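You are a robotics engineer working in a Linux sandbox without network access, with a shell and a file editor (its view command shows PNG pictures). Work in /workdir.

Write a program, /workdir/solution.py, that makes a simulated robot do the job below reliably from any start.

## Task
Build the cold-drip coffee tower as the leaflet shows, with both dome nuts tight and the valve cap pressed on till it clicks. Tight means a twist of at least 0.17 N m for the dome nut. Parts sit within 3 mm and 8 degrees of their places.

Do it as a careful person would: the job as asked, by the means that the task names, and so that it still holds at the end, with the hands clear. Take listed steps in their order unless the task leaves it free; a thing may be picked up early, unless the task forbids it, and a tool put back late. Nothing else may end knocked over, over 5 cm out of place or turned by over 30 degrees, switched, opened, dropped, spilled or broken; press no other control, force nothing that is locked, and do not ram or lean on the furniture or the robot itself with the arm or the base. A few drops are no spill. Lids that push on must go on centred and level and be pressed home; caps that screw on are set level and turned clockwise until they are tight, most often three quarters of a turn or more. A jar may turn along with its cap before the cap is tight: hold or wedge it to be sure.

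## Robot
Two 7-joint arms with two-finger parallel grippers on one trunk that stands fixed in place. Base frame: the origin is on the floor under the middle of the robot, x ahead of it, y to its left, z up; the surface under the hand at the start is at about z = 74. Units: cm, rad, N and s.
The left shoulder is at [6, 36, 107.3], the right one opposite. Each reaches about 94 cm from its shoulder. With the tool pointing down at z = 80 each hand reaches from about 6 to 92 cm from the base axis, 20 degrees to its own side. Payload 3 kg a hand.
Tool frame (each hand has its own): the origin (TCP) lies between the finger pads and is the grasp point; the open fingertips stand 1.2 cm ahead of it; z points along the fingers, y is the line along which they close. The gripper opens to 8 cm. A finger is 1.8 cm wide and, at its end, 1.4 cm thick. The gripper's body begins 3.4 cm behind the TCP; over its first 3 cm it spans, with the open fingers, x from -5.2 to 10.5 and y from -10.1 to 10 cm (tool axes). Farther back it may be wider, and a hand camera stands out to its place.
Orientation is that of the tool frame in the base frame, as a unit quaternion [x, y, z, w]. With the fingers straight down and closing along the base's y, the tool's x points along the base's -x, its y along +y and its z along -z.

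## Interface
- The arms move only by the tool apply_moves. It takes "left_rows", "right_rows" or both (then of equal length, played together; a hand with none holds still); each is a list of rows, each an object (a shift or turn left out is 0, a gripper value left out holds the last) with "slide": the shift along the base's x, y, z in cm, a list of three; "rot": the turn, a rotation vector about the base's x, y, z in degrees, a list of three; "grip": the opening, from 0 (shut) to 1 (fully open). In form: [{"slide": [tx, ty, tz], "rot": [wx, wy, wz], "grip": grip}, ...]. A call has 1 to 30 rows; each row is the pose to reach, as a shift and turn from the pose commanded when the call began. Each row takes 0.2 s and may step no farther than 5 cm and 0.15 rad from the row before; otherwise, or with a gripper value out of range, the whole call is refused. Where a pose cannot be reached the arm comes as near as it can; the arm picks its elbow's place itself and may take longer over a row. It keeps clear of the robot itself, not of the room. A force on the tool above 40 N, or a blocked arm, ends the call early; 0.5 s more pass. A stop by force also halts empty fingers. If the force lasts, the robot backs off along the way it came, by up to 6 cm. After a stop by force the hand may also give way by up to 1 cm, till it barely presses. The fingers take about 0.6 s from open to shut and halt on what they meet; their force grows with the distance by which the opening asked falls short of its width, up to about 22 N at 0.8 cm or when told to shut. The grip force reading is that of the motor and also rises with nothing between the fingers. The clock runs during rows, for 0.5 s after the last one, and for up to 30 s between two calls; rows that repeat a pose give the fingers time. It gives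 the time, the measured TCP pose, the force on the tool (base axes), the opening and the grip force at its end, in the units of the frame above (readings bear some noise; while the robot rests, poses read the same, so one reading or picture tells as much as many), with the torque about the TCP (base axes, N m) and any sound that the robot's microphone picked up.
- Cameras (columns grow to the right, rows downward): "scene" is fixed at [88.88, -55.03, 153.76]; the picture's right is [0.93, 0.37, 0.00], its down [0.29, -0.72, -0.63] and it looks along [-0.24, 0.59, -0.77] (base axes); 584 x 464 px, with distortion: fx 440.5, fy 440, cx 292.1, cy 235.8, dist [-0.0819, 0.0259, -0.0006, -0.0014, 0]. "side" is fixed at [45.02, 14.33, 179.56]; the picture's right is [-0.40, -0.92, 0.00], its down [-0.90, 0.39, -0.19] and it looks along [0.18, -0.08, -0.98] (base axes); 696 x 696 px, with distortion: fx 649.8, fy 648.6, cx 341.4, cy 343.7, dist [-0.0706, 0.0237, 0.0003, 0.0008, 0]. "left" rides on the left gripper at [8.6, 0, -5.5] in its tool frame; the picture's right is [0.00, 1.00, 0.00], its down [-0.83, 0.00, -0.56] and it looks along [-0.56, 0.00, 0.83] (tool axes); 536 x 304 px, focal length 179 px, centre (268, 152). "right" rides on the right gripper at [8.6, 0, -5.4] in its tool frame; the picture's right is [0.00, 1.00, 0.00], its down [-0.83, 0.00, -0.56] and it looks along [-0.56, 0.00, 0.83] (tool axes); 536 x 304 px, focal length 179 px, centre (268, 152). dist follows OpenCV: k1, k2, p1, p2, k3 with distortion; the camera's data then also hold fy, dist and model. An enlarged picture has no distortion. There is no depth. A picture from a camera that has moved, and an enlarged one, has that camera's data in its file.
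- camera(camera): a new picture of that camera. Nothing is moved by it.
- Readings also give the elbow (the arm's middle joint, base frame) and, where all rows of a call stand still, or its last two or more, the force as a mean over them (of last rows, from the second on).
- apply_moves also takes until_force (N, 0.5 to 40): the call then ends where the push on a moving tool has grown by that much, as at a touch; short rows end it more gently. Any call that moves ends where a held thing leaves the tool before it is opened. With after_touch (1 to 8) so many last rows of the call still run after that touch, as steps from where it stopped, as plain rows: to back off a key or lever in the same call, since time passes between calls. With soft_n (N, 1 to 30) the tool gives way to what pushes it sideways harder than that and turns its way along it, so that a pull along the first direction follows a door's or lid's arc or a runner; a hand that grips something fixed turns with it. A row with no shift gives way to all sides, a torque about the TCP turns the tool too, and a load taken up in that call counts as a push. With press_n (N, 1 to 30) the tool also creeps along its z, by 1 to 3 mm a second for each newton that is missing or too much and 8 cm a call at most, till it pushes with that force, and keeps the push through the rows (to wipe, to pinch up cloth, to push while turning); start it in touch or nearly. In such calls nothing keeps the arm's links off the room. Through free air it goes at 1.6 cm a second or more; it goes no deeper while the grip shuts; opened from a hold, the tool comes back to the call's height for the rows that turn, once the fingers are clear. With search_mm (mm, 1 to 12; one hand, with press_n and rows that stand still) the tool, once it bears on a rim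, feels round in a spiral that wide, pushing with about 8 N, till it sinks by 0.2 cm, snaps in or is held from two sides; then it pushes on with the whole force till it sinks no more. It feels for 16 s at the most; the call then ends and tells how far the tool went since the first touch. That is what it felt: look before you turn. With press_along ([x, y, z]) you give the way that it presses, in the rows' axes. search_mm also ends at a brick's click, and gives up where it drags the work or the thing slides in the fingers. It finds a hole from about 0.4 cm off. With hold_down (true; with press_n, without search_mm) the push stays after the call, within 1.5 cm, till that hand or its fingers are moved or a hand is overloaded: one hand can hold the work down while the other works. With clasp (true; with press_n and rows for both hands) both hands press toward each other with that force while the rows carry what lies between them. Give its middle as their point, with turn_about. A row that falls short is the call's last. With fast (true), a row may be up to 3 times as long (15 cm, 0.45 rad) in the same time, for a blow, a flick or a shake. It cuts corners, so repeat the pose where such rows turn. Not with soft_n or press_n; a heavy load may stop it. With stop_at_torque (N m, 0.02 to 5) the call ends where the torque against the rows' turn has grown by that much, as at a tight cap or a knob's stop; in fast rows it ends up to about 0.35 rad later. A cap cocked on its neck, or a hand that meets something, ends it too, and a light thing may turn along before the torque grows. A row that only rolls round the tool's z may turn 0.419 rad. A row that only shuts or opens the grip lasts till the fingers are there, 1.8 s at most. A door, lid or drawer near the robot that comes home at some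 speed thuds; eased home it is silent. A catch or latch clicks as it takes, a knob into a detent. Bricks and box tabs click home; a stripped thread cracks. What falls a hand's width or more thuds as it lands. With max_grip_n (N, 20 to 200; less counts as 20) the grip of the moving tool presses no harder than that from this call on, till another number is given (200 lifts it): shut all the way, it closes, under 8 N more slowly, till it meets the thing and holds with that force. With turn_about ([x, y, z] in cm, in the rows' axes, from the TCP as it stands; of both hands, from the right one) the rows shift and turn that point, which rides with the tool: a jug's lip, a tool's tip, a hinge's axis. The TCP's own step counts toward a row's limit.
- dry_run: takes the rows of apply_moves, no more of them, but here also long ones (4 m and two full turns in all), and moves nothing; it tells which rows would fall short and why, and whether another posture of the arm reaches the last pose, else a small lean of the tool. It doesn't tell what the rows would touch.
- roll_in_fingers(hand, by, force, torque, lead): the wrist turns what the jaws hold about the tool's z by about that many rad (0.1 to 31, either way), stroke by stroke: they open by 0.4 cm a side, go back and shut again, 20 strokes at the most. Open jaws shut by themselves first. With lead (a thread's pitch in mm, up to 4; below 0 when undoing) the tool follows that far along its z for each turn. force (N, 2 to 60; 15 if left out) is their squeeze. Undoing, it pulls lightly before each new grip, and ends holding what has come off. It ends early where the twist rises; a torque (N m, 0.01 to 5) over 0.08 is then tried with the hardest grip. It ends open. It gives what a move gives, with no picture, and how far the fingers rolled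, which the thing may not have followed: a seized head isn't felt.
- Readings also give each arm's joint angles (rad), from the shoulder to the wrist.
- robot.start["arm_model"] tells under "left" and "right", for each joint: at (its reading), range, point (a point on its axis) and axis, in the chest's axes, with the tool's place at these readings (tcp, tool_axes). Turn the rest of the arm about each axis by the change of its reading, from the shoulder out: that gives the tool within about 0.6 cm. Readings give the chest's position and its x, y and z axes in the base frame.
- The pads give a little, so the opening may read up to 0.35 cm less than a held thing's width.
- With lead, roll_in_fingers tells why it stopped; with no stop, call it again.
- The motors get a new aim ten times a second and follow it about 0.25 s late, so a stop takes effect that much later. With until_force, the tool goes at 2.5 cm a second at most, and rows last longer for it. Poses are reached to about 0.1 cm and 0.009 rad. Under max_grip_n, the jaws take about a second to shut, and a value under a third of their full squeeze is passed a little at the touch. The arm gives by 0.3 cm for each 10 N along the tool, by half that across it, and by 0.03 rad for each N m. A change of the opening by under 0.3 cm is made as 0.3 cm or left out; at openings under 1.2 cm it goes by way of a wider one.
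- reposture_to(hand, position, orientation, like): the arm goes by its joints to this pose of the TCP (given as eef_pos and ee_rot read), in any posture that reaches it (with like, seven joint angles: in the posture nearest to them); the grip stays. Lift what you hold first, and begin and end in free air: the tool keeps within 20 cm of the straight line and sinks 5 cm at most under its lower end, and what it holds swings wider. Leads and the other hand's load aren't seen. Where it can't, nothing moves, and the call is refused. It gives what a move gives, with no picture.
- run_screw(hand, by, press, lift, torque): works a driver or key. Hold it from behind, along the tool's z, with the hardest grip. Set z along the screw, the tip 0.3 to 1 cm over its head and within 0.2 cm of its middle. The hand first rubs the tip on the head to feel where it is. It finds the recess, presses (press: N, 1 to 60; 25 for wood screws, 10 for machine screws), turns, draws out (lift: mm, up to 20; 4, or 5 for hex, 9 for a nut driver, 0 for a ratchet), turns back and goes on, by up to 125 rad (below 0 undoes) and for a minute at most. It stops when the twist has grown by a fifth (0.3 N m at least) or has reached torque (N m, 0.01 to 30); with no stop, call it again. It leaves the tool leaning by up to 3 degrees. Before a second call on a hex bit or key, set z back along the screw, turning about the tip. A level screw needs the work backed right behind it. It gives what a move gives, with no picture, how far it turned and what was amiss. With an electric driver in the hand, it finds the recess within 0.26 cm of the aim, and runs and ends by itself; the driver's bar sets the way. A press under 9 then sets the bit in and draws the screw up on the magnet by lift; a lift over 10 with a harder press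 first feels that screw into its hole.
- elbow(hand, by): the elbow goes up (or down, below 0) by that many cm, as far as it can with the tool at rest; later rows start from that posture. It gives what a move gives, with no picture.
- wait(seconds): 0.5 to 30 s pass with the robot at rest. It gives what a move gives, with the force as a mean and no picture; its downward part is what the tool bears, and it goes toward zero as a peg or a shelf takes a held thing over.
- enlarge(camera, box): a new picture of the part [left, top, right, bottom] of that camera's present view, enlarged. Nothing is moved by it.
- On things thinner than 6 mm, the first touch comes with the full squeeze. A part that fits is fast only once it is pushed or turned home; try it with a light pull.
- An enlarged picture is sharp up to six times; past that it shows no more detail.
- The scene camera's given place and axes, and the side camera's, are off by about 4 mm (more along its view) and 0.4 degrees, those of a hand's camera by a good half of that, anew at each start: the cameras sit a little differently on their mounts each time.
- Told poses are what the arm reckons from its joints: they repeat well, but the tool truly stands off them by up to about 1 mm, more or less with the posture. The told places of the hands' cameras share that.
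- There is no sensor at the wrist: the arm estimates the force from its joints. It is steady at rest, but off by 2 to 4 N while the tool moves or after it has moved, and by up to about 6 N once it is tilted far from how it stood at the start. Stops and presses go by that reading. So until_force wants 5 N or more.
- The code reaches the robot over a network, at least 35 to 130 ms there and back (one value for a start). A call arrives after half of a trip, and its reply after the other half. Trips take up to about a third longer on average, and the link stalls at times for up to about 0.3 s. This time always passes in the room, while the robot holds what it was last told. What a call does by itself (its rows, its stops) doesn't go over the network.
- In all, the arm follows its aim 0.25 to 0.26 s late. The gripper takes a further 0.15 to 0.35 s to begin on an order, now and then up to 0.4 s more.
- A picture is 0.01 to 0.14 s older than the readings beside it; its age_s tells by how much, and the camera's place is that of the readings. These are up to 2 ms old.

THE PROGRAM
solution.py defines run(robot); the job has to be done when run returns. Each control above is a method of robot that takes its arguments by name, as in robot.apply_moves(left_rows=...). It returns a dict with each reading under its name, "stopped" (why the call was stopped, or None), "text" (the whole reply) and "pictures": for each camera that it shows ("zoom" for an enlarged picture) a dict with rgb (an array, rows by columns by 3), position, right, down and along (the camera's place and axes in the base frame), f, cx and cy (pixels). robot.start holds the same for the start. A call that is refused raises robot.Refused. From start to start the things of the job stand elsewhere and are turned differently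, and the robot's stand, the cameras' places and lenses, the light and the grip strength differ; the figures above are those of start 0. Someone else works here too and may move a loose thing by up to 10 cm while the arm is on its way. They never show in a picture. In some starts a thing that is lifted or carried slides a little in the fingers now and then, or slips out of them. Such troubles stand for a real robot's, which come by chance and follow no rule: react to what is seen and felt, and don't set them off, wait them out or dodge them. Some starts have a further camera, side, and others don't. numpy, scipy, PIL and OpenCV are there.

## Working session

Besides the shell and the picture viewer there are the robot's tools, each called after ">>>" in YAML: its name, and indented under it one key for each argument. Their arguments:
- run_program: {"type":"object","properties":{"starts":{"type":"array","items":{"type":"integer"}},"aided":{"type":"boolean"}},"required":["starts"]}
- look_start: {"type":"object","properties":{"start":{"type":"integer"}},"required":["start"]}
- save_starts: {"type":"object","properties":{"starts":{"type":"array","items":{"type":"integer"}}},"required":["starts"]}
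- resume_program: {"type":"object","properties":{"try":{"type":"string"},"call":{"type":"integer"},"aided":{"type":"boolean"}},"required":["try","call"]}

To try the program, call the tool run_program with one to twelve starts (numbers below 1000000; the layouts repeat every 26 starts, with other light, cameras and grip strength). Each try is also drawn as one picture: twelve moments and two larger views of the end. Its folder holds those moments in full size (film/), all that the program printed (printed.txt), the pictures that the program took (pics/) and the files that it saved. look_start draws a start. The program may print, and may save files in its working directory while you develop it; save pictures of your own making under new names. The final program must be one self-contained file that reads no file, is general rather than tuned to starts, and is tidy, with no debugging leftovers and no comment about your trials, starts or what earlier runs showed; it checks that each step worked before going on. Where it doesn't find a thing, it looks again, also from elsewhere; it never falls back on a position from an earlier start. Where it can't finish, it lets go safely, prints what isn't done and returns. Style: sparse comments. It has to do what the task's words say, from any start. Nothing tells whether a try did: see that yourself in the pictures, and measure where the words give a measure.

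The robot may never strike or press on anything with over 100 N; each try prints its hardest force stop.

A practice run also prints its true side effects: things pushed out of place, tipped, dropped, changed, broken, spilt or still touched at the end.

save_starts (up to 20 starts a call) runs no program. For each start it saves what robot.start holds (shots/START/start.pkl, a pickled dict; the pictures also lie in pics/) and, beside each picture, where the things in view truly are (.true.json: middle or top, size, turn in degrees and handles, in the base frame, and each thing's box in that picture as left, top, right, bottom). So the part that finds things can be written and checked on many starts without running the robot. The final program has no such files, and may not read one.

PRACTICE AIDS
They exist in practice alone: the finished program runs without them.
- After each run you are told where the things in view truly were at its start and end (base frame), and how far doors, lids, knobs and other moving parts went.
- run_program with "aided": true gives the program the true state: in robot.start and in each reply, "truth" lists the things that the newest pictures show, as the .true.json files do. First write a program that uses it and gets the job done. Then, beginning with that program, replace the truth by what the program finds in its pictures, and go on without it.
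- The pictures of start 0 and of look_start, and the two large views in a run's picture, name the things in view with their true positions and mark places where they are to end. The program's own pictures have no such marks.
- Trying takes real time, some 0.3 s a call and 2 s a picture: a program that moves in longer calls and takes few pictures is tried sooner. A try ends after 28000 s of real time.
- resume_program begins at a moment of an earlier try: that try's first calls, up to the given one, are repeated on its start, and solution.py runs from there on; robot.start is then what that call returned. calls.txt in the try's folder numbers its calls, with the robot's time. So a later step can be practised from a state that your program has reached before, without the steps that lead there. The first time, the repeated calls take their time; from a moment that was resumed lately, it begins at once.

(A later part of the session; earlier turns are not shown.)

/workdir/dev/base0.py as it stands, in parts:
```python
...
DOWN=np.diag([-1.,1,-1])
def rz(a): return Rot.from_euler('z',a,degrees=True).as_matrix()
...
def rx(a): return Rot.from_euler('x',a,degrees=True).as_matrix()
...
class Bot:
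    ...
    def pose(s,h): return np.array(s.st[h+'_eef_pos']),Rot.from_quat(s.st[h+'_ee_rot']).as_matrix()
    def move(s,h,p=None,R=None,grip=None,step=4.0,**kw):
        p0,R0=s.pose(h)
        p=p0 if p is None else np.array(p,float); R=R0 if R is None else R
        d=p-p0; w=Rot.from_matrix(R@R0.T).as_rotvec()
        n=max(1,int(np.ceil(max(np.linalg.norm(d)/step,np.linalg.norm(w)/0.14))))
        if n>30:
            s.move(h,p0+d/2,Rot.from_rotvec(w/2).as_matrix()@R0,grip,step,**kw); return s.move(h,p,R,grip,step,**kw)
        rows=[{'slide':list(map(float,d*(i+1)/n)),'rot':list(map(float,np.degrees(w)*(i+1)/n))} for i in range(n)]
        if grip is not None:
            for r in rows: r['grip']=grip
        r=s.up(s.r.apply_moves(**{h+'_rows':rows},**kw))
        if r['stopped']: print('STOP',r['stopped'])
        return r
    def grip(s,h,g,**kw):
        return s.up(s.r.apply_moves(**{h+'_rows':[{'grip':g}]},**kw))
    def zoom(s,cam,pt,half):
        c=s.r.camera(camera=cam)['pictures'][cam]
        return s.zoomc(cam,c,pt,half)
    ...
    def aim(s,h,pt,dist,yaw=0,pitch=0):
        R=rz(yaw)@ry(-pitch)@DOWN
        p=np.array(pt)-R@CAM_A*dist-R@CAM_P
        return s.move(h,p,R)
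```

View /workdir/v/a.png

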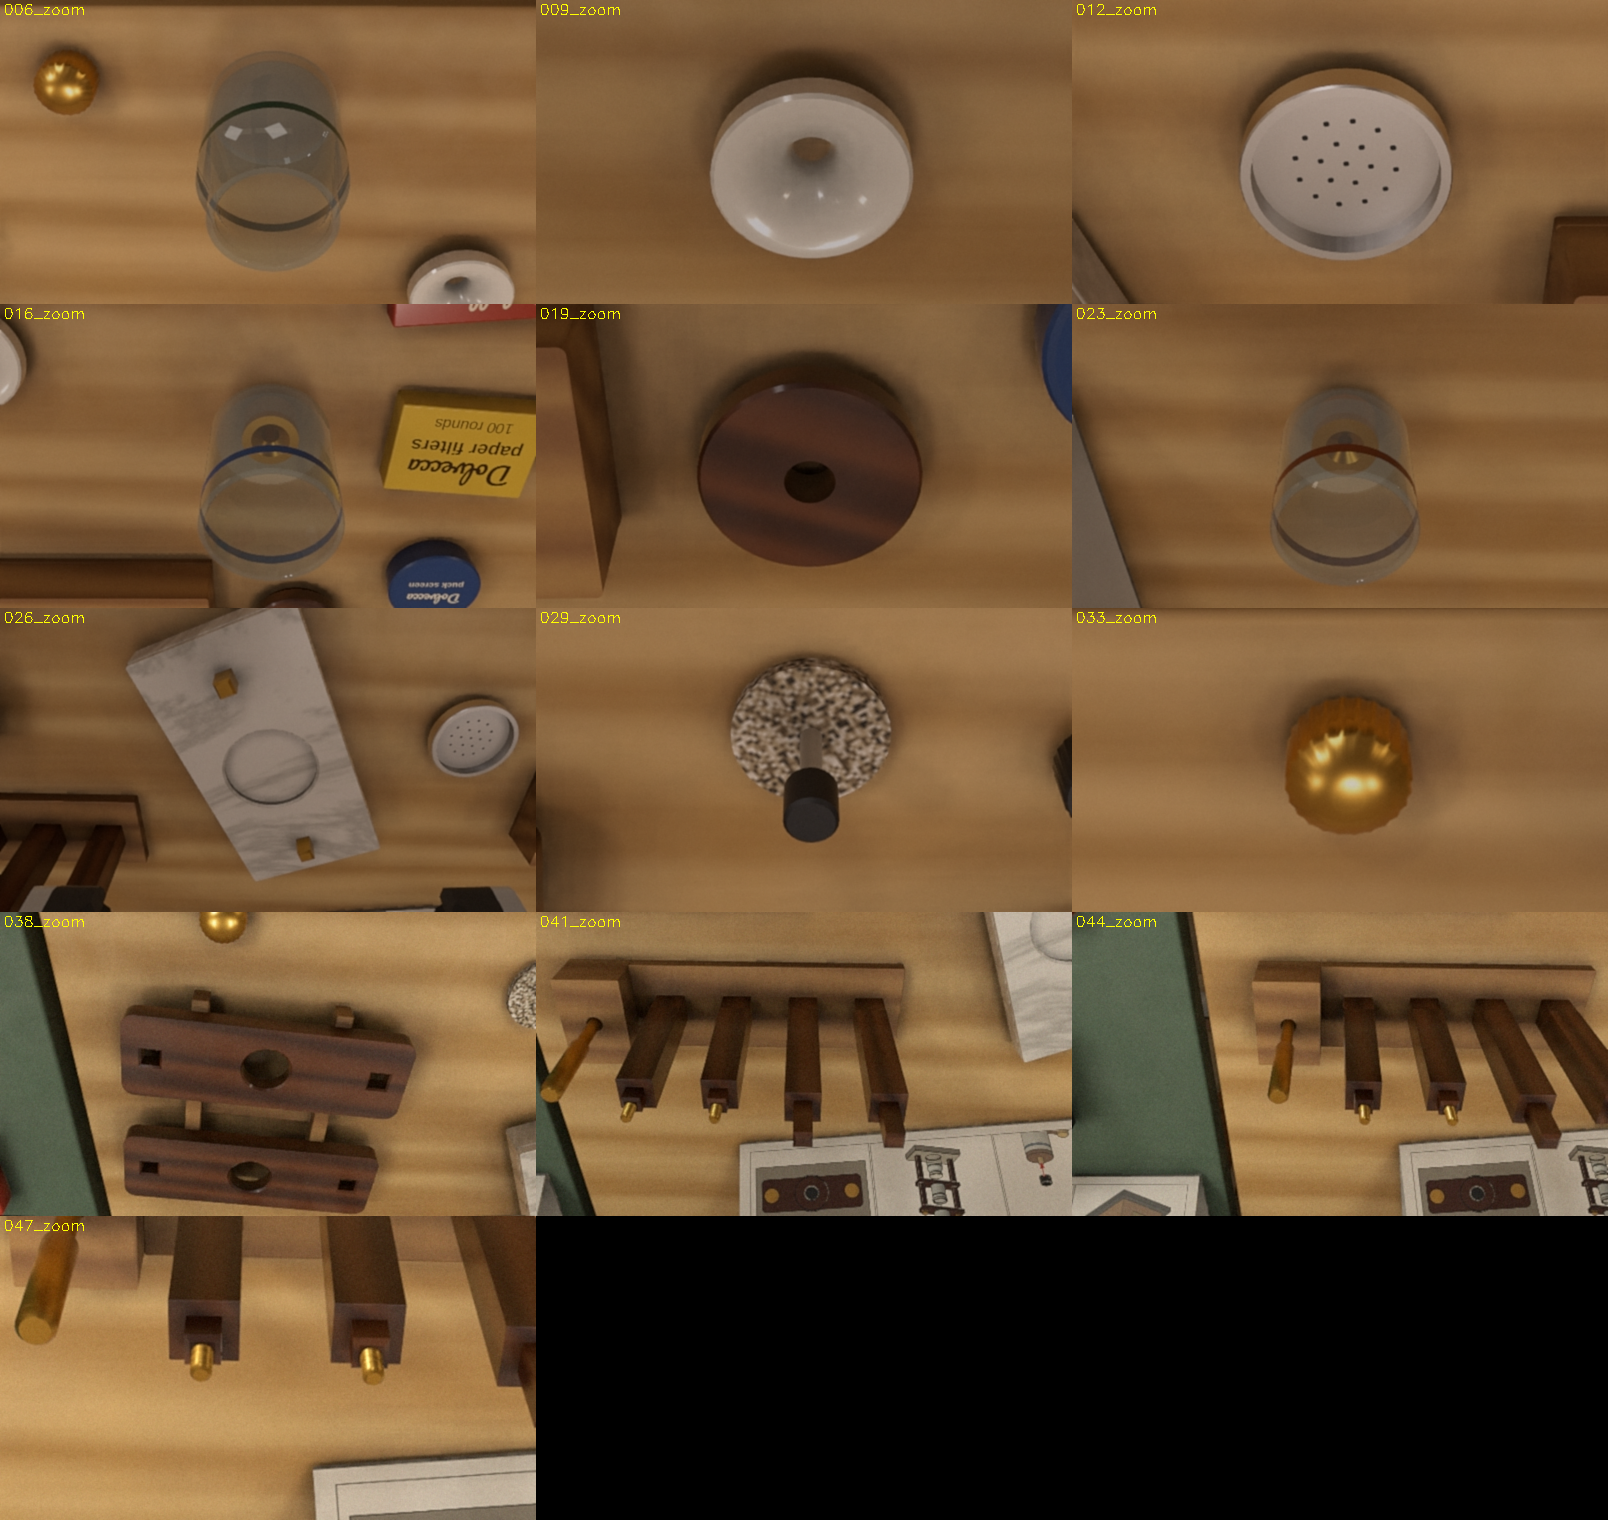

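View /workdir/v/b.png

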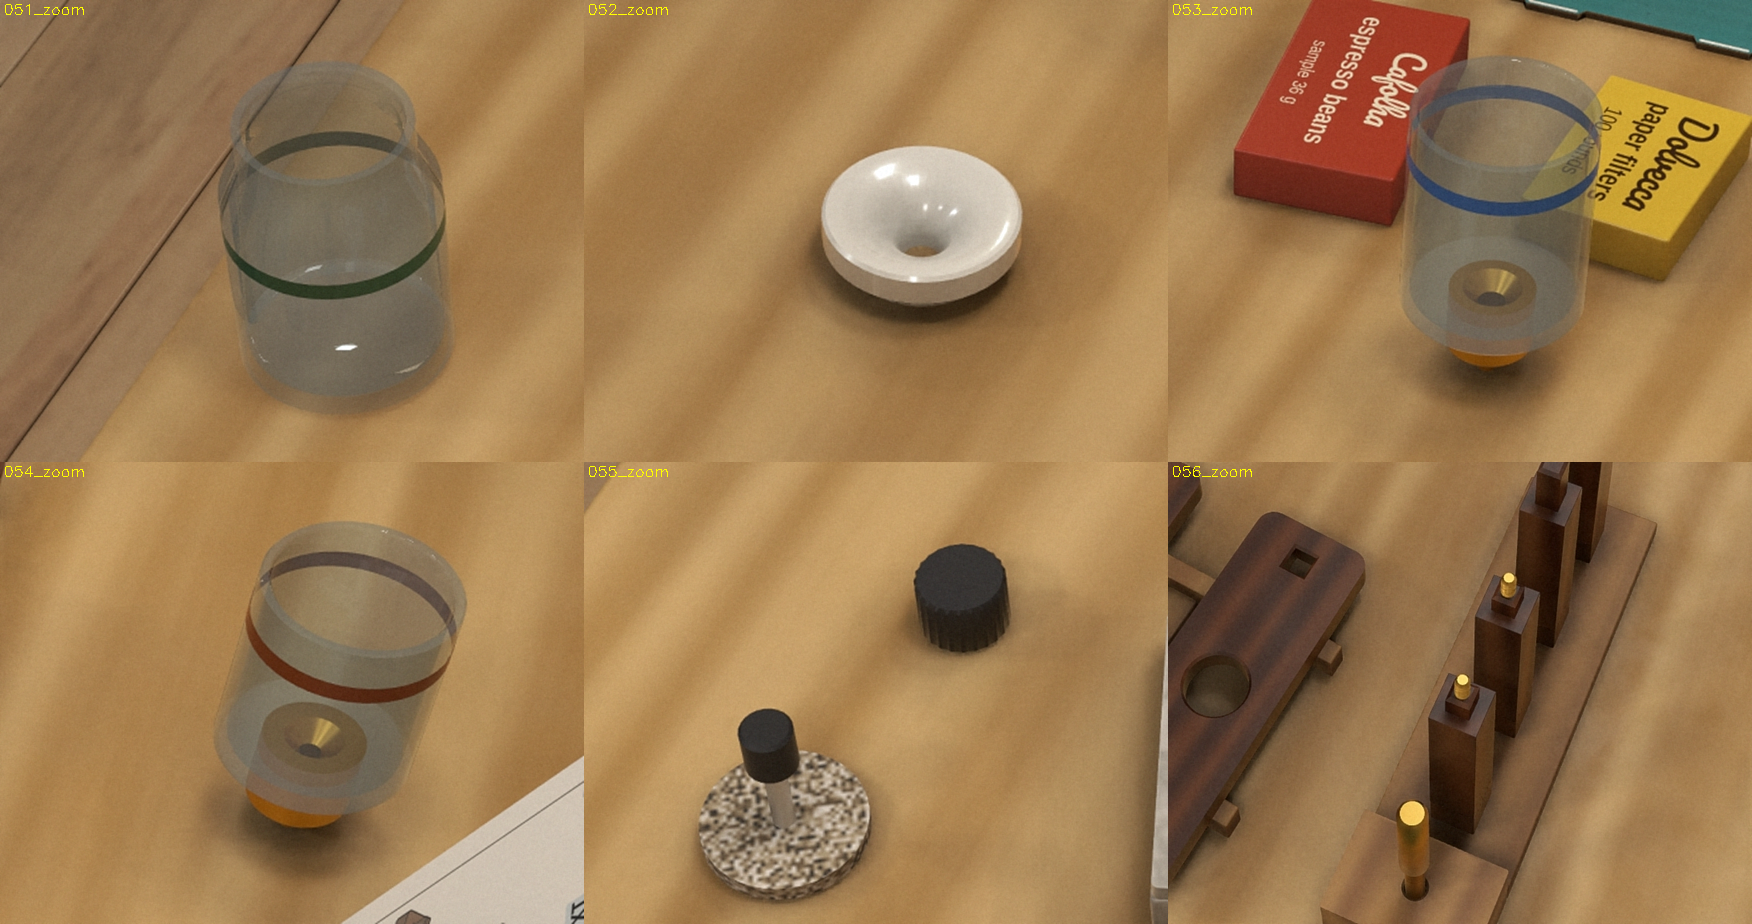

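```bash
cd /workdir; cat > dev/e2.py <<'EOF'
def run(robot):
    b=Bot(robot)
    def show(h,name,xy,zg,yaw,mid,half,g=1.0):
        o='right' if h=='left' else 'left'; sg=1 if h=='left' else -1
        R=rz(yaw)@DOWN
        b.move(h,[xy[0],xy[1],105],R,grip=g)
        b.move(h,[xy[0],xy[1],zg+3]); b.move(h,[xy[0],xy[1],zg],step=1)
        r=b.grip(h,0.0); print(name,'width',r[h+'_gripper_width'],r[h+'_finger_force'],r[h+'_eef_pos'],r[h+'_wrist_force'])
        b.move(h,[xy[0],xy[1],zg+3],step=1)
        b.move(h,[xy[0],xy[1],110])
        P=np.array([50,sg*10,112.])
        b.move(h,P,DOWN); b.move(h,P,DOWN)
        c=b.r.camera(camera=h)
        pt=P+[0,0,-mid]
        b.aim(o,pt,27,yaw=sg*90,pitch=56)
        z=b.zoom(o,pt,half); print(' side',b.st[h+'_eef_pos'],b.st[h+'_ee_rot'],b.st[h+'_wrist_force'])
        Rt=rx(-sg*55)@DOWN
        b.move(h,pt+Rt[:,2]*(-mid)+[0,sg*2,0],Rt)
        z=b.zoom(o,pt+[0,sg*2,0]+Rt[:,2]*half*0.4,half*0.8)
        b.move(h,P,DOWN)
        b.move(h,[xy[0],xy[1],110],R)
        b.move(h,[xy[0],xy[1],zg+2]); b.move(h,[xy[0],xy[1],zg+0.05],step=0.5)
        b.grip(h,g)
        b.move(h,[xy[0],xy[1],105])
    b.move('right',[45,-45,112],DOWN)
    c=robot.camera(camera='left')
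    robot.enlarge(camera='left',box=[100,190,260,304]); robot.enlarge(camera='left',box=[290,190,450,304])
    show('left','flask',[47.3,14.9],79.3,0,1.4,5)
    show('left','funnel',[57.4,24.4],75.5,0,0.5,2.5)
    show('left','sieve',[69.2,12.7],75.5,-60,0.5,2.5)
    show('left','tank',[60.9,38.9],81.5,-60,2.7,5.5)
    show('left','lid',[76.4,40.6],75.5,0,0.5,2.5)
    show('left','glass',[89.7,31.2],80.5,0,2.3,5)
    show('left','disc',[53.1,-8.9],77.9,0,1.7,3,0.5)
    show('left','nut',[45.7,6.3],75.4,-90,0.5,2,0.6)
    b.move('left',[45,45,112],DOWN)
    b.move('right',[45,-30,112],DOWN)
    show('right','shelf',[57,-25.2],76.1,83,0,5)
    show('right','lp',[77.8,-12.9],85.6,89,3.8,7.5,0.5)
    show('right','up',[77.5,-26.7],84.2,89,3.1,7,0.5)
    show('right','needle',[77.4,-31.4],84.3,0,4.5,6,0.3)
EOF
cat dev/base0.py dev/e2.py > solution.py
```

```text
(no output)
```

>>> run_program:
  starts: [0]

```text
start 0: the program crashed; ended at 945 s after 1134 calls; force stops 8, the hardest at 52 N; side effects: none; picture: runs/004_start0/film.png
truly, at the start (base frame, cm): tower base middle [70.5, -0.6, 76.1], turned 21.0 degrees; lower post middle [77.8, -12.9, 81.8], turned -91.0 degrees; upper post middle [77.6, -22.1, 81.1], turned -91.0 degrees; tower shelf middle [57.0, -25.2, 76.0], turned -97.0 degrees; lower post middle [77.7, -17.5, 81.8], turned -91.0 degrees; upper post middle [77.5, -26.7, 81.1], turned -91.0 degrees; tower shelf middle [65.9, -26.3, 76.0], turned -97.0 degrees; coffee flask middle [47.3, 14.9, 77.9], turned 23.0 degrees; flask funnel middle [57.4, 24.4, 74.8], turned 174.0 degrees; brew glass middle [89.7, 31.2, 78.2], turned 161.0 degrees; water tank middle [60.9, 38.9, 78.8], turned 109.0 degrees; filter disc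 middle [53.1, -8.9, 76.2], turned -58.0 degrees; drip sieve middle [69.2, 12.7, 74.7], turned 142.0 degrees; valve needle middle [77.4, -31.4, 79.8], turned -91.0 degrees; tank lid middle [76.4, 40.6, 74.8], turned 73.0 degrees; dome nut middle [45.7, 6.3, 74.9], turned -2.0 degrees
truly, at the end (base frame, cm): tower base middle [70.5, -0.6, 76.1], turned 21.0 degrees; lower post middle [77.8, -12.9, 81.8], turned -91.0 degrees; upper post middle [77.6, -22.1, 81.1], turned -91.0 degrees; tower shelf middle [57.0, -25.2, 76.0], turned -97.0 degrees; lower post middle [77.7, -17.5, 81.8], turned -91.0 degrees; upper post middle [77.5, -26.7, 81.1], turned -91.0 degrees; tower shelf middle [65.9, -26.3, 76.0], turned -97.0 degrees; coffee flask middle [47.3, 14.9, 77.9], turned 22.0 degrees; flask funnel middle [57.4, 24.4, 74.8], turned 174.0 degrees; brew glass middle [89.7, 31.2, 78.2], turned 161.0 degrees; water tank middle [60.9, 38.9, 78.8], turned 109.0 degrees; filter disc middle [53.1, -8.9, 76.2], turned -58.0 degrees; drip sieve middle [69.2, 12.7, 74.7], turned 143.0 degrees; valve needle middle [77.4, -31.4, 79.8], turned -91.0 degrees; tank lid middle [76.4, 40.6, 74.8], turned 73.0 degrees; dome nut middle [45.7, 6.3, 74.9], turned -2.0 degrees
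0.5)
                                  ~~~~~~^^^^^^^^^^^^^^^^^^^^^^^^^^^^^^^^^^
  File "solution.py", line 20, in move
    s.move(h,p0+d/2,Rot.from_rotvec(w/2).as_matrix()@R0,grip,step,**kw); return s.move(h,p,R,grip,step,**kw)
                                                                                ~~~~~~^^^^^^^^^^^^^^^^^^^^^^
  File "solution.py", line 20, in move
    s.move(h,p0+d/2,Rot.from_rotvec(w/2).as_matrix()@R0,grip,step,**kw); return s.move(h,p,R,grip,step,**kw)
                                                                                ~~~~~~^^^^^^^^^^^^^^^^^^^^^^
  File "solution.py", line 20, in move
    s.move(h,p0+d/2,Rot.from_rotvec(w/2).as_matrix()@R0,grip,step,**kw); return s.move(h,p,R,grip,step,**kw)
                                                                                ~~~~~~^^^^^^^^^^^^^^^^^^^^^^
  [Previous line repeated 983 more times]
  File "solution.py", line 24, in move
    r=s.up(s.r.apply_moves(**{h+'_rows':rows},**kw))
           ~~~~~~~~~~~~~~~^^^^^^^^^^^^^^^^^^^^^^^^^
    ~~~~~~~~~^^^^^^^^^^^^^^^^^^^^^^^^^^^^^^^^^^^^^^^^^^^^^^^^^^^^^^^^^^^^^^^^^^^^^^^^^^^^^^^^^^^^
    for chunk in iterable:
                 ^^^^^^^^
    yield from _iterencode_dict(o, _current_indent_level)
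    yield from chunks
    yield from chunks
    yield from chunks
    yield from chunks
    yield buf + _floatstr(value)
                ~~~~~~~~~^^^^^^^
RecursionError: maximum recursion depth exceeded
```

```bash
cd /workdir; ls runs; P=runs/004_start0/pics; ls $P/*png | tr '\n' ' ' | sed 's#runs/004_start0/pics/##g'
```

```text
002_start0
003_start0
004_start0
000_left.png 000_right.png 000_scene.png 000_side.png 002_left.png 003_zoom.png 004_zoom.png 015_left.png 017_right.png 019_zoom.png 021_right.png 022_zoom.png 041_left.png 043_right.png 044_zoom.png 046_right.png 047_zoom.png 067_left.png 069_right.png 070_zoom.png 072_right.png 073_zoom.png 093_left.png 095_right.png 096_zoom.png 098_right.png 099_zoom.png 118_left.png 120_right.png 121_zoom.png 124_right.png 125_zoom.png 143_left.png 145_right.png 146_zoom.png 148_right.png 149_zoom.png 167_left.png 169_right.png 170_zoom.png 172_right.png 173_zoom.png 
```

```bash
cd /workdir; P=runs/004_start0/pics; cut -c1-250 runs/004_start0/printed.txt | uniq -c | head -40; python3 dev/mont.py v/a.png 3 0 $P/002_left.png $P/*zoom.png;  python3 dev/mont.py v/b.png 3 0 $P/{015,041,067,093,118,143,167}_left.png $P/{017,021}_right.png
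```

```text
      1 flask width 5.72 22.2 [47.35, 14.94, 79.2] [0.0, 0.5, -0.3]
      1  side [49.98, 9.98, 112.0] [0.0, 1.0, 0.0, 0.0] [0.1, 0.2, -2.4]
      1 funnel width 5.11 22.3 [57.44, 24.41, 75.46] [-0.6, 1.2, -1.2]
      1  side [49.99, 10.01, 112.02] [-0.002, 1.0, 0.002, -0.001] [-1.9, -0.7, -1.6]
      1 sieve width 5.44 21.6 [69.2, 12.69, 75.51] [-1.4, -0.5, -1.0]
      1  side [50.02, 9.97, 112.05] [0.004, 1.0, 0.002, -0.001] [1.3, 0.2, -1.0]
      1 tank width 5.69 21.9 [60.88, 38.9, 81.55] [-1.0, -1.1, -0.3]
      1  side [49.97, 10.05, 112.02] [0.001, 1.0, -0.001, -0.002] [-0.8, -0.1, -1.3]
      1 STOP stopped in row 4 (left hand): the force on the tool passed its limit at 50 N (the readings are from after the stop); the commanded pose is now the measured one
      1 lid width 0.0 17.5 [76.66, 40.67, 78.25] [0.0, -1.1, -2.1]
      1  side [50.08, 9.96, 111.98] [0.0, 1.0, -0.002, -0.002] [-0.6, -0.7, -0.8]
      1 glass width 0.0 17.2 [86.4, 33.2, 94.78] [0.0, -0.2, -1.1]
      1  side [49.94, 9.98, 112.07] [0.002, 1.0, 0.001, -0.003] [-0.3, -0.1, -1.4]
      1 STOP stopped in row 14 (right hand): the force on the tool passed its limit at 49 N (the readings are from after the stop) (hand on the other arm); the commanded pose is now the measured one
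      1 disc width 0.0 17.8 [56.76, -4.18, 100.22] [4.0, 5.1, 3.7]
      1 STOP stopped in row 3 (left hand): the force on the tool passed its limit at 49 N (the readings are from after the stop) (hand on the other arm); the commanded pose is now the measured one
      1 STOP stopped in row 4 (left hand): the force on the tool passed its limit at 42 N (the readings are from after the stop) (hand on the other arm); the commanded pose is now the measured one
      1 STOP stopped in row 3 (left hand): the force on the tool passed its limit at 40 N (the readings are from after the stop) (hand on the other arm); the commanded pose is now the measured one
      1  side [52.67, 3.25, 104.19] [-0.055, 0.99, 0.1, -0.078] [17.4, -10.6, -25.5]
      1 STOP stopped in row 2 (left hand): the force on the tool passed its limit at 49 N (the readings are from after the stop) (hand on the other arm); the commanded pose is now the measured one
      1 STOP stopped in row 3 (left hand): the force on the tool passed its limit at 43 N (the readings are from after the stop) (hand on the other arm); the commanded pose is now the measured one
      1 STOP stopped in row 3 (right hand): the force on the tool passed its limit at 52 N (the readings are from after the stop) (hand on the other arm); the commanded pose is now the measured one
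      1 Traceback (most recent call last):
      1   File "<frozen runpy>", line 203, in _run_module_as_main
      1   File "<frozen runpy>", line 88, in _run_code
      1   File "solution.py", line 75, in run
      1     show('left','disc',[53.1,-8.9],77.9,0,1.7,3,0.5)
      1     ~~~~^^^^^^^^^^^^^^^^^^^^^^^^^^^^^^^^^^^^^^^^^^^^
      1   File "solution.py", line 63, in show
      1     b.move(h,[xy[0],xy[1],zg+2]); b.move(h,[xy[0],xy[1],zg+0.05],step=0.5)
      1                                   ~~~~~~^^^^^^^^^^^^^^^^^^^^^^^^^^^^^^^^^^
      1   File "solution.py", line 20, in move
      1     s.move(h,p0+d/2,Rot.from_rotvec(w/2).as_matrix()@R0,grip,step,**kw); return s.move(h,p,R,grip,step,**kw)
      1                                                                                 ~~~~~~^^^^^^^^^^^^^^^^^^^^^^
      1   File "solution.py", line 20, in move
      1     s.move(h,p0+d/2,Rot.from_rotvec(w/2).as_matrix()@R0,grip,step,**kw); return s.move(h,p,R,grip,step,**kw)
      1                                                                                 ~~~~~~^^^^^^^^^^^^^^^^^^^^^^
      1   File "solution.py", line 20, in move
```

View /workdir/v/a.png

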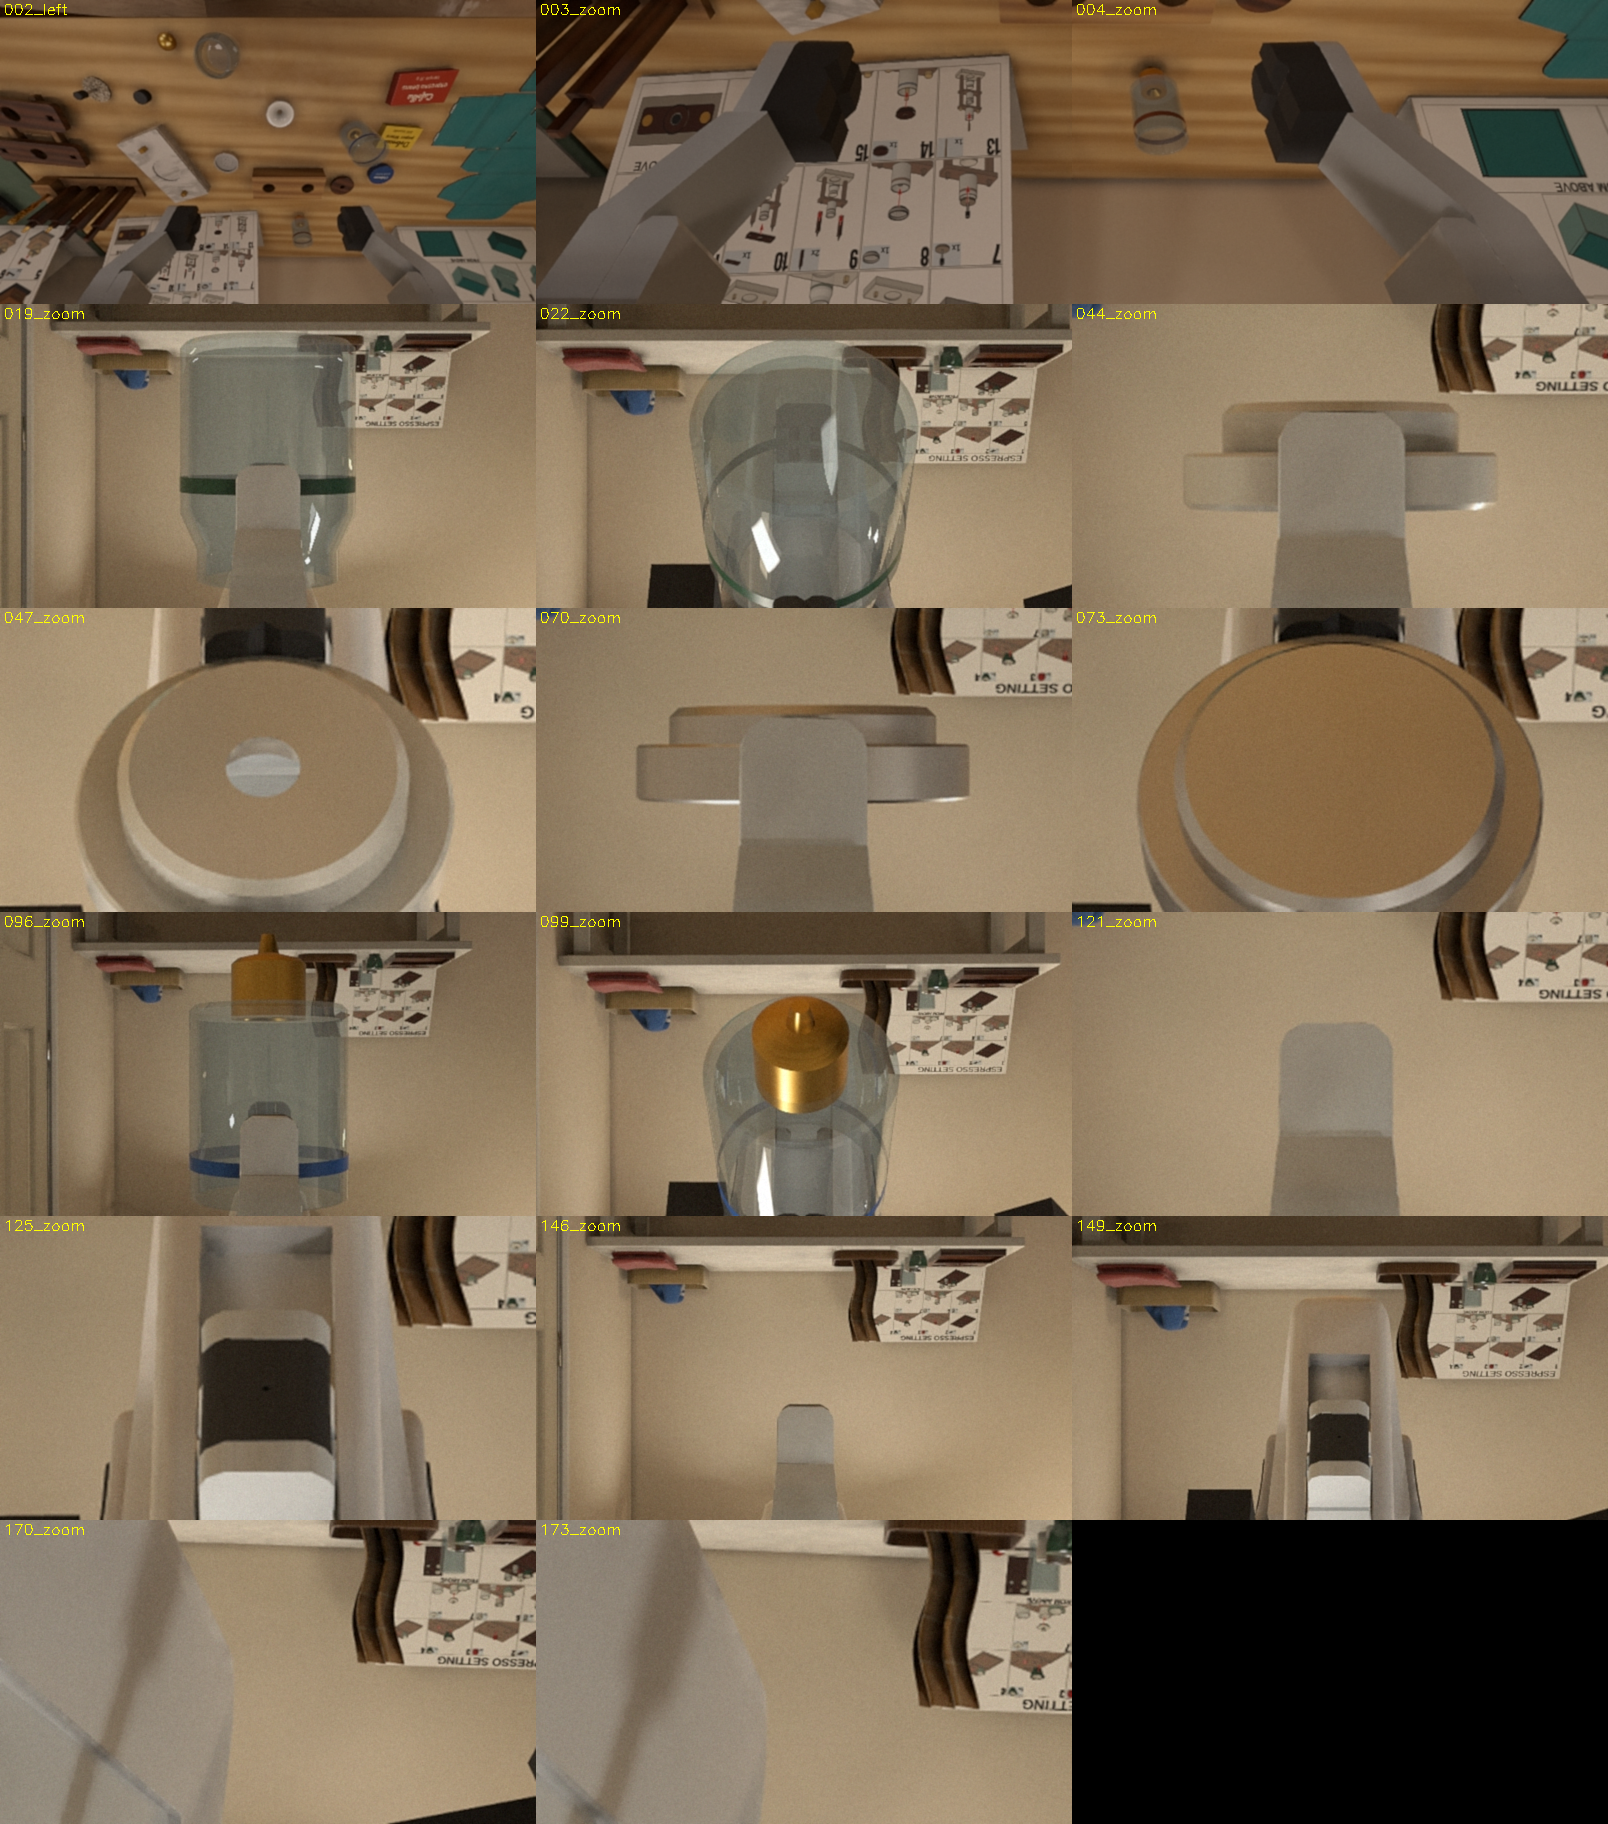

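View /workdir/v/b.png

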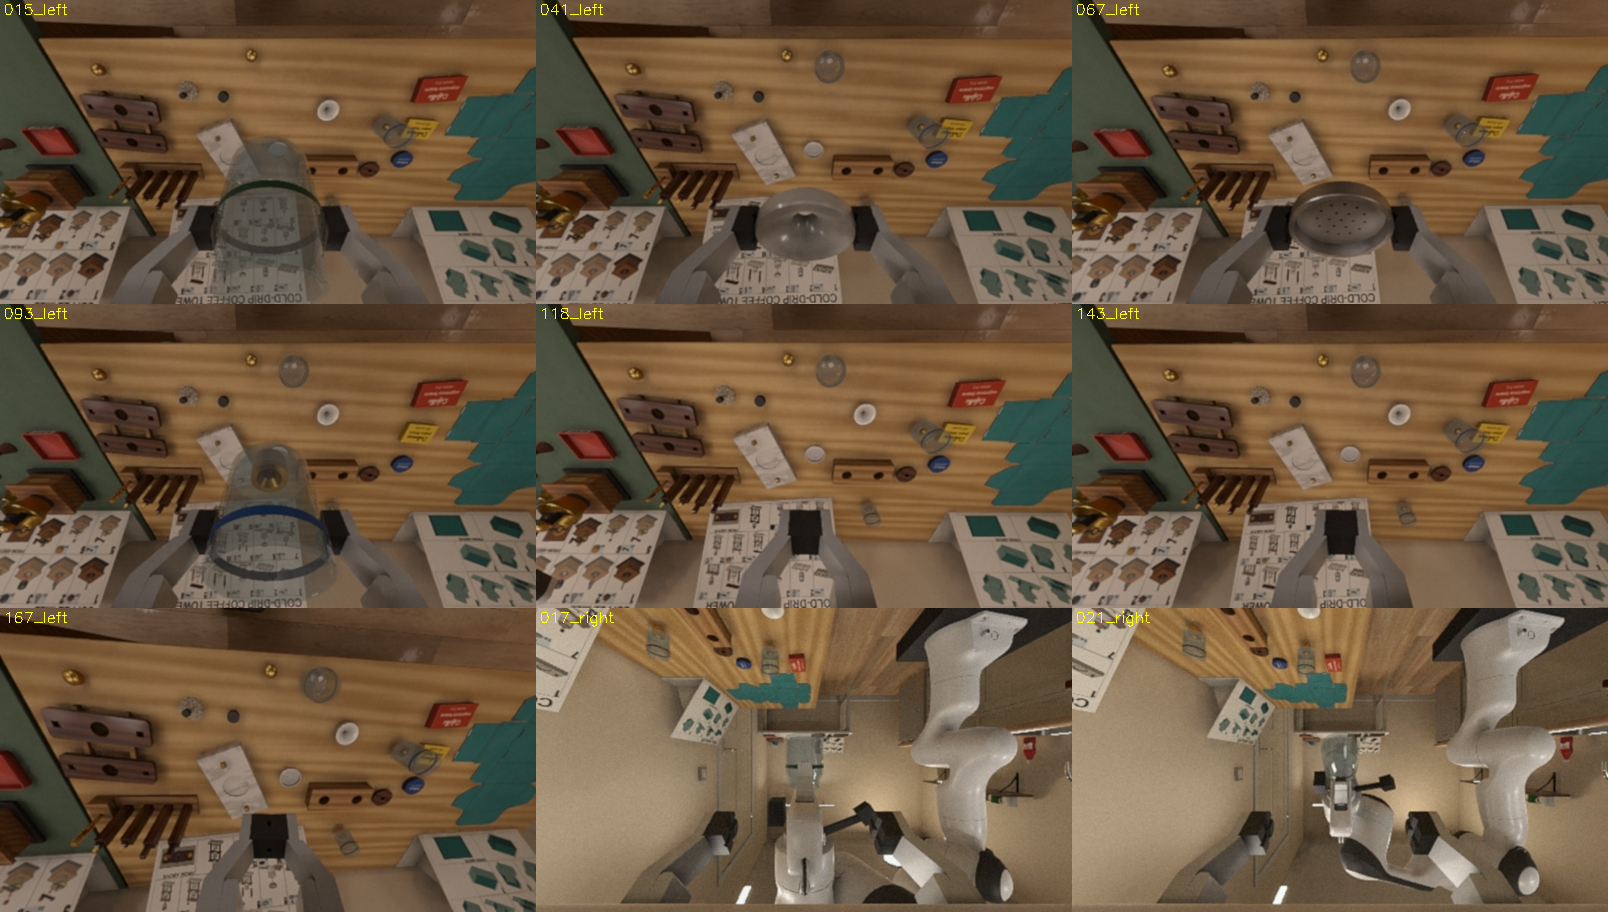

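```bash
cd /workdir; python3 - <<'EOF'
s=open('dev/base0.py').read()
s=s.replace("s.move(h,p0+d/2,Rot.from_rotvec(w/2).as_matrix()@R0,grip,step,**kw); return s.move(h,p,R,grip,step,**kw)",
"s.move(h,p0+d/2,Rot.from_rotvec(w/2).as_matrix()@R0,grip,step,**kw); p0,R0=s.pose(h); d=p-p0; w=Rot.from_matrix(R@R0.T).as_rotvec(); n=30")
s=s.replace("if r['stopped']: print('STOP',r['stopped'])","if r['stopped']: print('STOP',r['stopped'])\n        if r['stopped'] and not kw: raise RuntimeError('stop')")
open('dev/base0.py','w').write(s)
EOF
cat > dev/e3.py <<'EOF'
def run(robot):
    b=Bot(robot)
    T={}
    for t in robot.start['truth']: T.setdefault(t['name'],[]).append(t)
    def show(h,name,xy,zg,yaw,mid,half,g=1.0,under=None):
        o='right' if h=='left' else 'left'; sg=1 if h=='left' else -1
        R=rz(yaw)@DOWN
        b.move(h,[xy[0],xy[1],105],R,grip=g)
        b.move(h,[xy[0],xy[1],zg+3]); b.move(h,[xy[0],xy[1],zg],step=1)
        r=b.grip(h,0.0); print(name,'width',r[h+'_gripper_width'],r[h+'_finger_force'],r[h+'_eef_pos'],r[h+'_wrist_force'])
        b.move(h,[xy[0],xy[1],zg+4],step=1)
        b.move(h,[xy[0],xy[1],110])
        P=np.array([50,sg*14,112.])
        b.move(h,P,rz(sg*-90)@DOWN); b.move(h,P)
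        c=b.r.camera(camera=h)
        pt=P+[0,0,-mid]
        b.aim(o,pt,30,yaw=sg*90,pitch=56)
        z=b.zoom(o,pt,half); print(' side',b.st[h+'_eef_pos'],b.st[h+'_ee_rot'],b.st[h+'_wrist_force'])
        b.move(o,b.pose(o)[0]+[0,-sg*8,0])
        b.move(h,P,DOWN)
        Rt=rx(-sg*70)@DOWN
        P2=P+[0,sg*3,-mid+2]
        b.move(h,P2,Rt)
        u=under or mid*2
        z=b.zoom(o,P2+Rt[:,2]*u,min(half,3))
        b.move(h,P,DOWN)
        b.move(o,[42,-sg*48,112],rz(sg*45)@DOWN)
        b.move(h,[xy[0],xy[1],110],R)
        b.move(h,[xy[0],xy[1],zg+4]); b.move(h,[xy[0],xy[1],zg+0.05],step=0.5,until_force=10)
        b.grip(h,g)
        b.move(h,[xy[0],xy[1],105])
    b.move('left',[42,48,112],DOWN)
    b.aim('right',[58,-6,75],24); r=robot.camera(camera='right')
    for t in r['truth']: print(t); T.setdefault(t['name'],[]).append(t)
    c=lambda n,i=0: T[n][i]['centre']
    show('right','glass',c('brew glass'),80.5,60,2.3,5,under=5)
    show('right','lid',c('tank lid'),75.5,90,0.5,2.5)
    show('right','disc',c('filter disc'),77.9,0,1.7,3,0.5)
    show('right','nut',c('dome nut'),75.4,90,0.5,2,0.6)
    y=T['lower post'][0]['yaw']%90
    show('right','lp',c('lower post'),85.6,y,3.8,7.5,0.5,under=10.6)
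    show('right','up',c('upper post'),84.2,y,3.1,7,0.5,under=9.2)
    show('right','needle',c('valve needle'),84.3,y,4.5,6,0.3,under=9)
    show('right','shelf',c('tower shelf'),76.5,T['tower shelf'][0]['yaw']%180,0,5)
EOF
cat dev/base0.py dev/e3.py > solution.py
```

```text
(no output)
```

>>> run_program:
  starts: [3]
  aided: true

```text
start 3: the program ran to its end; ended at 316 s after 195 calls; force stops 0; side effects: none; picture: runs/005_start3/film.png
truly, at the start (base frame, cm): tower base middle [56.8, -3.0, 76.1], turned -90.0 degrees; lower post middle [74.7, -24.6, 81.8], turned -92.0 degrees; upper post middle [74.4, -33.8, 81.1], turned -92.0 degrees; tower shelf middle [52.7, -31.7, 76.0], turned -77.0 degrees; lower post middle [74.6, -29.2, 81.8], turned -92.0 degrees; upper post middle [74.2, -38.4, 81.1], turned -92.0 degrees; tower shelf middle [61.5, -29.6, 76.0], turned -77.0 degrees; coffee flask middle [54.8, 13.9, 77.9], turned -160.0 degrees; flask funnel middle [45.6, 18.0, 74.8], turned -51.0 degrees; brew glass middle [69.3, -5.7, 78.2], turned -16.0 degrees; water tank middle [77.7, -6.5, 78.8], turned 19.0 degrees; filter disc middle [43.9, -21.8, 76.2], turned 171.0 degrees; drip sieve middle [55.7, 28.2, 74.7], turned -50.0 degrees; valve needle middle [74.0, -43.1, 79.8], turned -92.0 degrees; tank lid middle [44.3, -5.7, 74.8], turned -129.0 degrees; dome nut middle [53.0, -15.9, 74.9], turned 48.0 degrees
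truly, at the end (base frame, cm): tower base middle [56.6, 0.0, 76.1], turned -90.0 degrees; lower post middle [74.8, -24.5, 81.8], turned -92.0 degrees; upper post middle [74.4, -33.7, 81.1], turned -92.0 degrees; tower shelf middle [52.7, -31.8, 76.0], turned -77.0 degrees; lower post middle [74.6, -29.2, 81.8], turned -92.0 degrees; upper post middle [74.2, -38.4, 81.1], turned -92.0 degrees; tower shelf middle [61.5, -29.6, 76.0], turned -77.0 degrees; coffee flask middle [54.8, 13.9, 77.9], turned -160.0 degrees; flask funnel middle [45.6, 18.0, 74.8], turned -51.0 degrees; brew glass middle [69.3, -5.7, 78.2], turned -17.0 degrees; water tank middle [81.8, -6.9, 77.3], turned 30.0 degrees; filter disc middle [44.0, -21.9, 76.2], turned 171.0 degrees; drip sieve middle [55.7, 28.2, 74.7], turned -50.0 degrees; valve needle middle [74.1, -42.9, 79.8], turned -92.0 degrees; tank lid middle [44.3, -5.8, 74.8], turned -128.0 degrees; dome nut middle [53.0, -15.9, 74.9], turned 47.0 degrees
], 'yaw': -77.0, 'tilt': 0, 'foot_top_z': [75.4, 76.6]}
{'name': 'coffee flask', 'centre': [54.8, 13.9, 77.9], 'size': [5.8, 5.8, 7.8], 'yaw': -160.0, 'tilt': 0, 'foot_top_z': [74.0, 81.8]}
{'name': 'flask funnel', 'centre': [45.6, 18.0, 74.8], 'size': [5.2, 5.2, 1.7], 'yaw': -51.0, 'tilt': 0, 'foot_top_z': [74.0, 75.7]}
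{'name': 'brew glass', 'centre': [69.3, -5.7, 78.2], 'size': [5.2, 5.2, 8.4], 'yaw': -16.0, 'tilt': 0, 'foot_top_z': [74.0, 82.4]}
{'name': 'water tank', 'centre': [77.7, -6.5, 78.8], 'size': [5.8, 5.8, 9.6], 'yaw': 19.0, 'tilt': 0, 'foot_top_z': [74.0, 83.6]}
{'name': 'filter disc', 'centre': [43.9, -21.8, 76.2], 'size': [4.4, 4.4, 4.5], 'yaw': 171.0, 'tilt': 0, 'foot_top_z': [74.0, 78.5]}
{'name': 'drip sieve', 'centre': [55.7, 28.2, 74.7], 'size': [5.5, 5.5, 1.5], 'yaw': -50.0, 'tilt': 0, 'foot_top_z': [74.0, 75.5]}
{'name': 'valve needle', 'centre': [74.0, -43.1, 79.8], 'size': [1.2, 1.2, 10.8], 'yaw': -92.0, 'tilt': 0, 'foot_top_z': [74.4, 85.2]}
{'name': 'tank lid', 'centre': [44.3, -5.7, 74.8], 'size': [5.8, 5.8, 1.6], 'yaw': -129.0, 'tilt': 0, 'foot_top_z': [74.0, 75.6]}
{'name': 'dome nut', 'centre': [53.0, -15.9, 74.9], 'size': [2.5, 2.5, 1.8], 'yaw': 48.0, 'tilt': 0, 'foot_top_z': [74.0, 75.8]}
glass width 5.13 21.0 [69.26, -5.75, 80.52] [1.0, -0.9, 0.4]
 side [50.03, -13.94, 111.99] [0.708, -0.706, 0.0, 0.0] [0.1, -0.9, -0.2]
lid width 5.72 20.7 [44.38, -5.73, 75.43] [2.0, 0.4, 1.2]
 side [49.98, -13.99, 111.98] [0.708, -0.706, 0.001, 0.0] [0.8, 0.1, 0.8]
disc width 1.31 21.1 [43.84, -21.88, 77.9] [0.6, 0.9, 1.1]
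 side [50.0, -13.98, 111.99] [0.708, -0.707, -0.002, -0.002] [0.6, 0.1, 0.0]
nut width 2.39 21.7 [53.1, -15.98, 75.42] [0.8, 0.8, 0.0]
 side [49.99, -13.96, 112.02] [-0.706, 0.708, -0.002, 0.001] [0.7, 0.5, 1.2]
STOP stopped in row 9 (right hand): the force on the tool changed by as much as was asked; the commanded pose now lies on the row's line, as far along as the tool got
lp width 1.96 20.9 [74.7, -24.7, 85.61] [0.3, -0.9, -1.2]
 side [49.96, -13.92, 112.08] [-0.705, 0.709, 0.002, 0.001] [-0.5, -0.6, -0.2]
up width 1.98 21.0 [74.41, -33.93, 84.24] [1.6, -1.5, 0.8]
 side [50.01, -13.96, 112.04] [0.708, -0.706, 0.001, 0.0] [0.9, 0.7, 0.1]
needle width 1.16 20.6 [74.04, -43.05, 84.25] [0.7, -0.2, 0.8]
 side [49.98, -13.99, 112.04] [-0.706, 0.708, 0.001, -0.001] [2.0, -0.1, -1.0]
shelf width 5.57 20.6 [52.71, -31.7, 76.44] [2.1, -0.5, -1.0]
 side [50.02, -13.91, 112.04] [-0.706, 0.708, -0.001, -0.001] [0.2, 1.4, -0.8]
```

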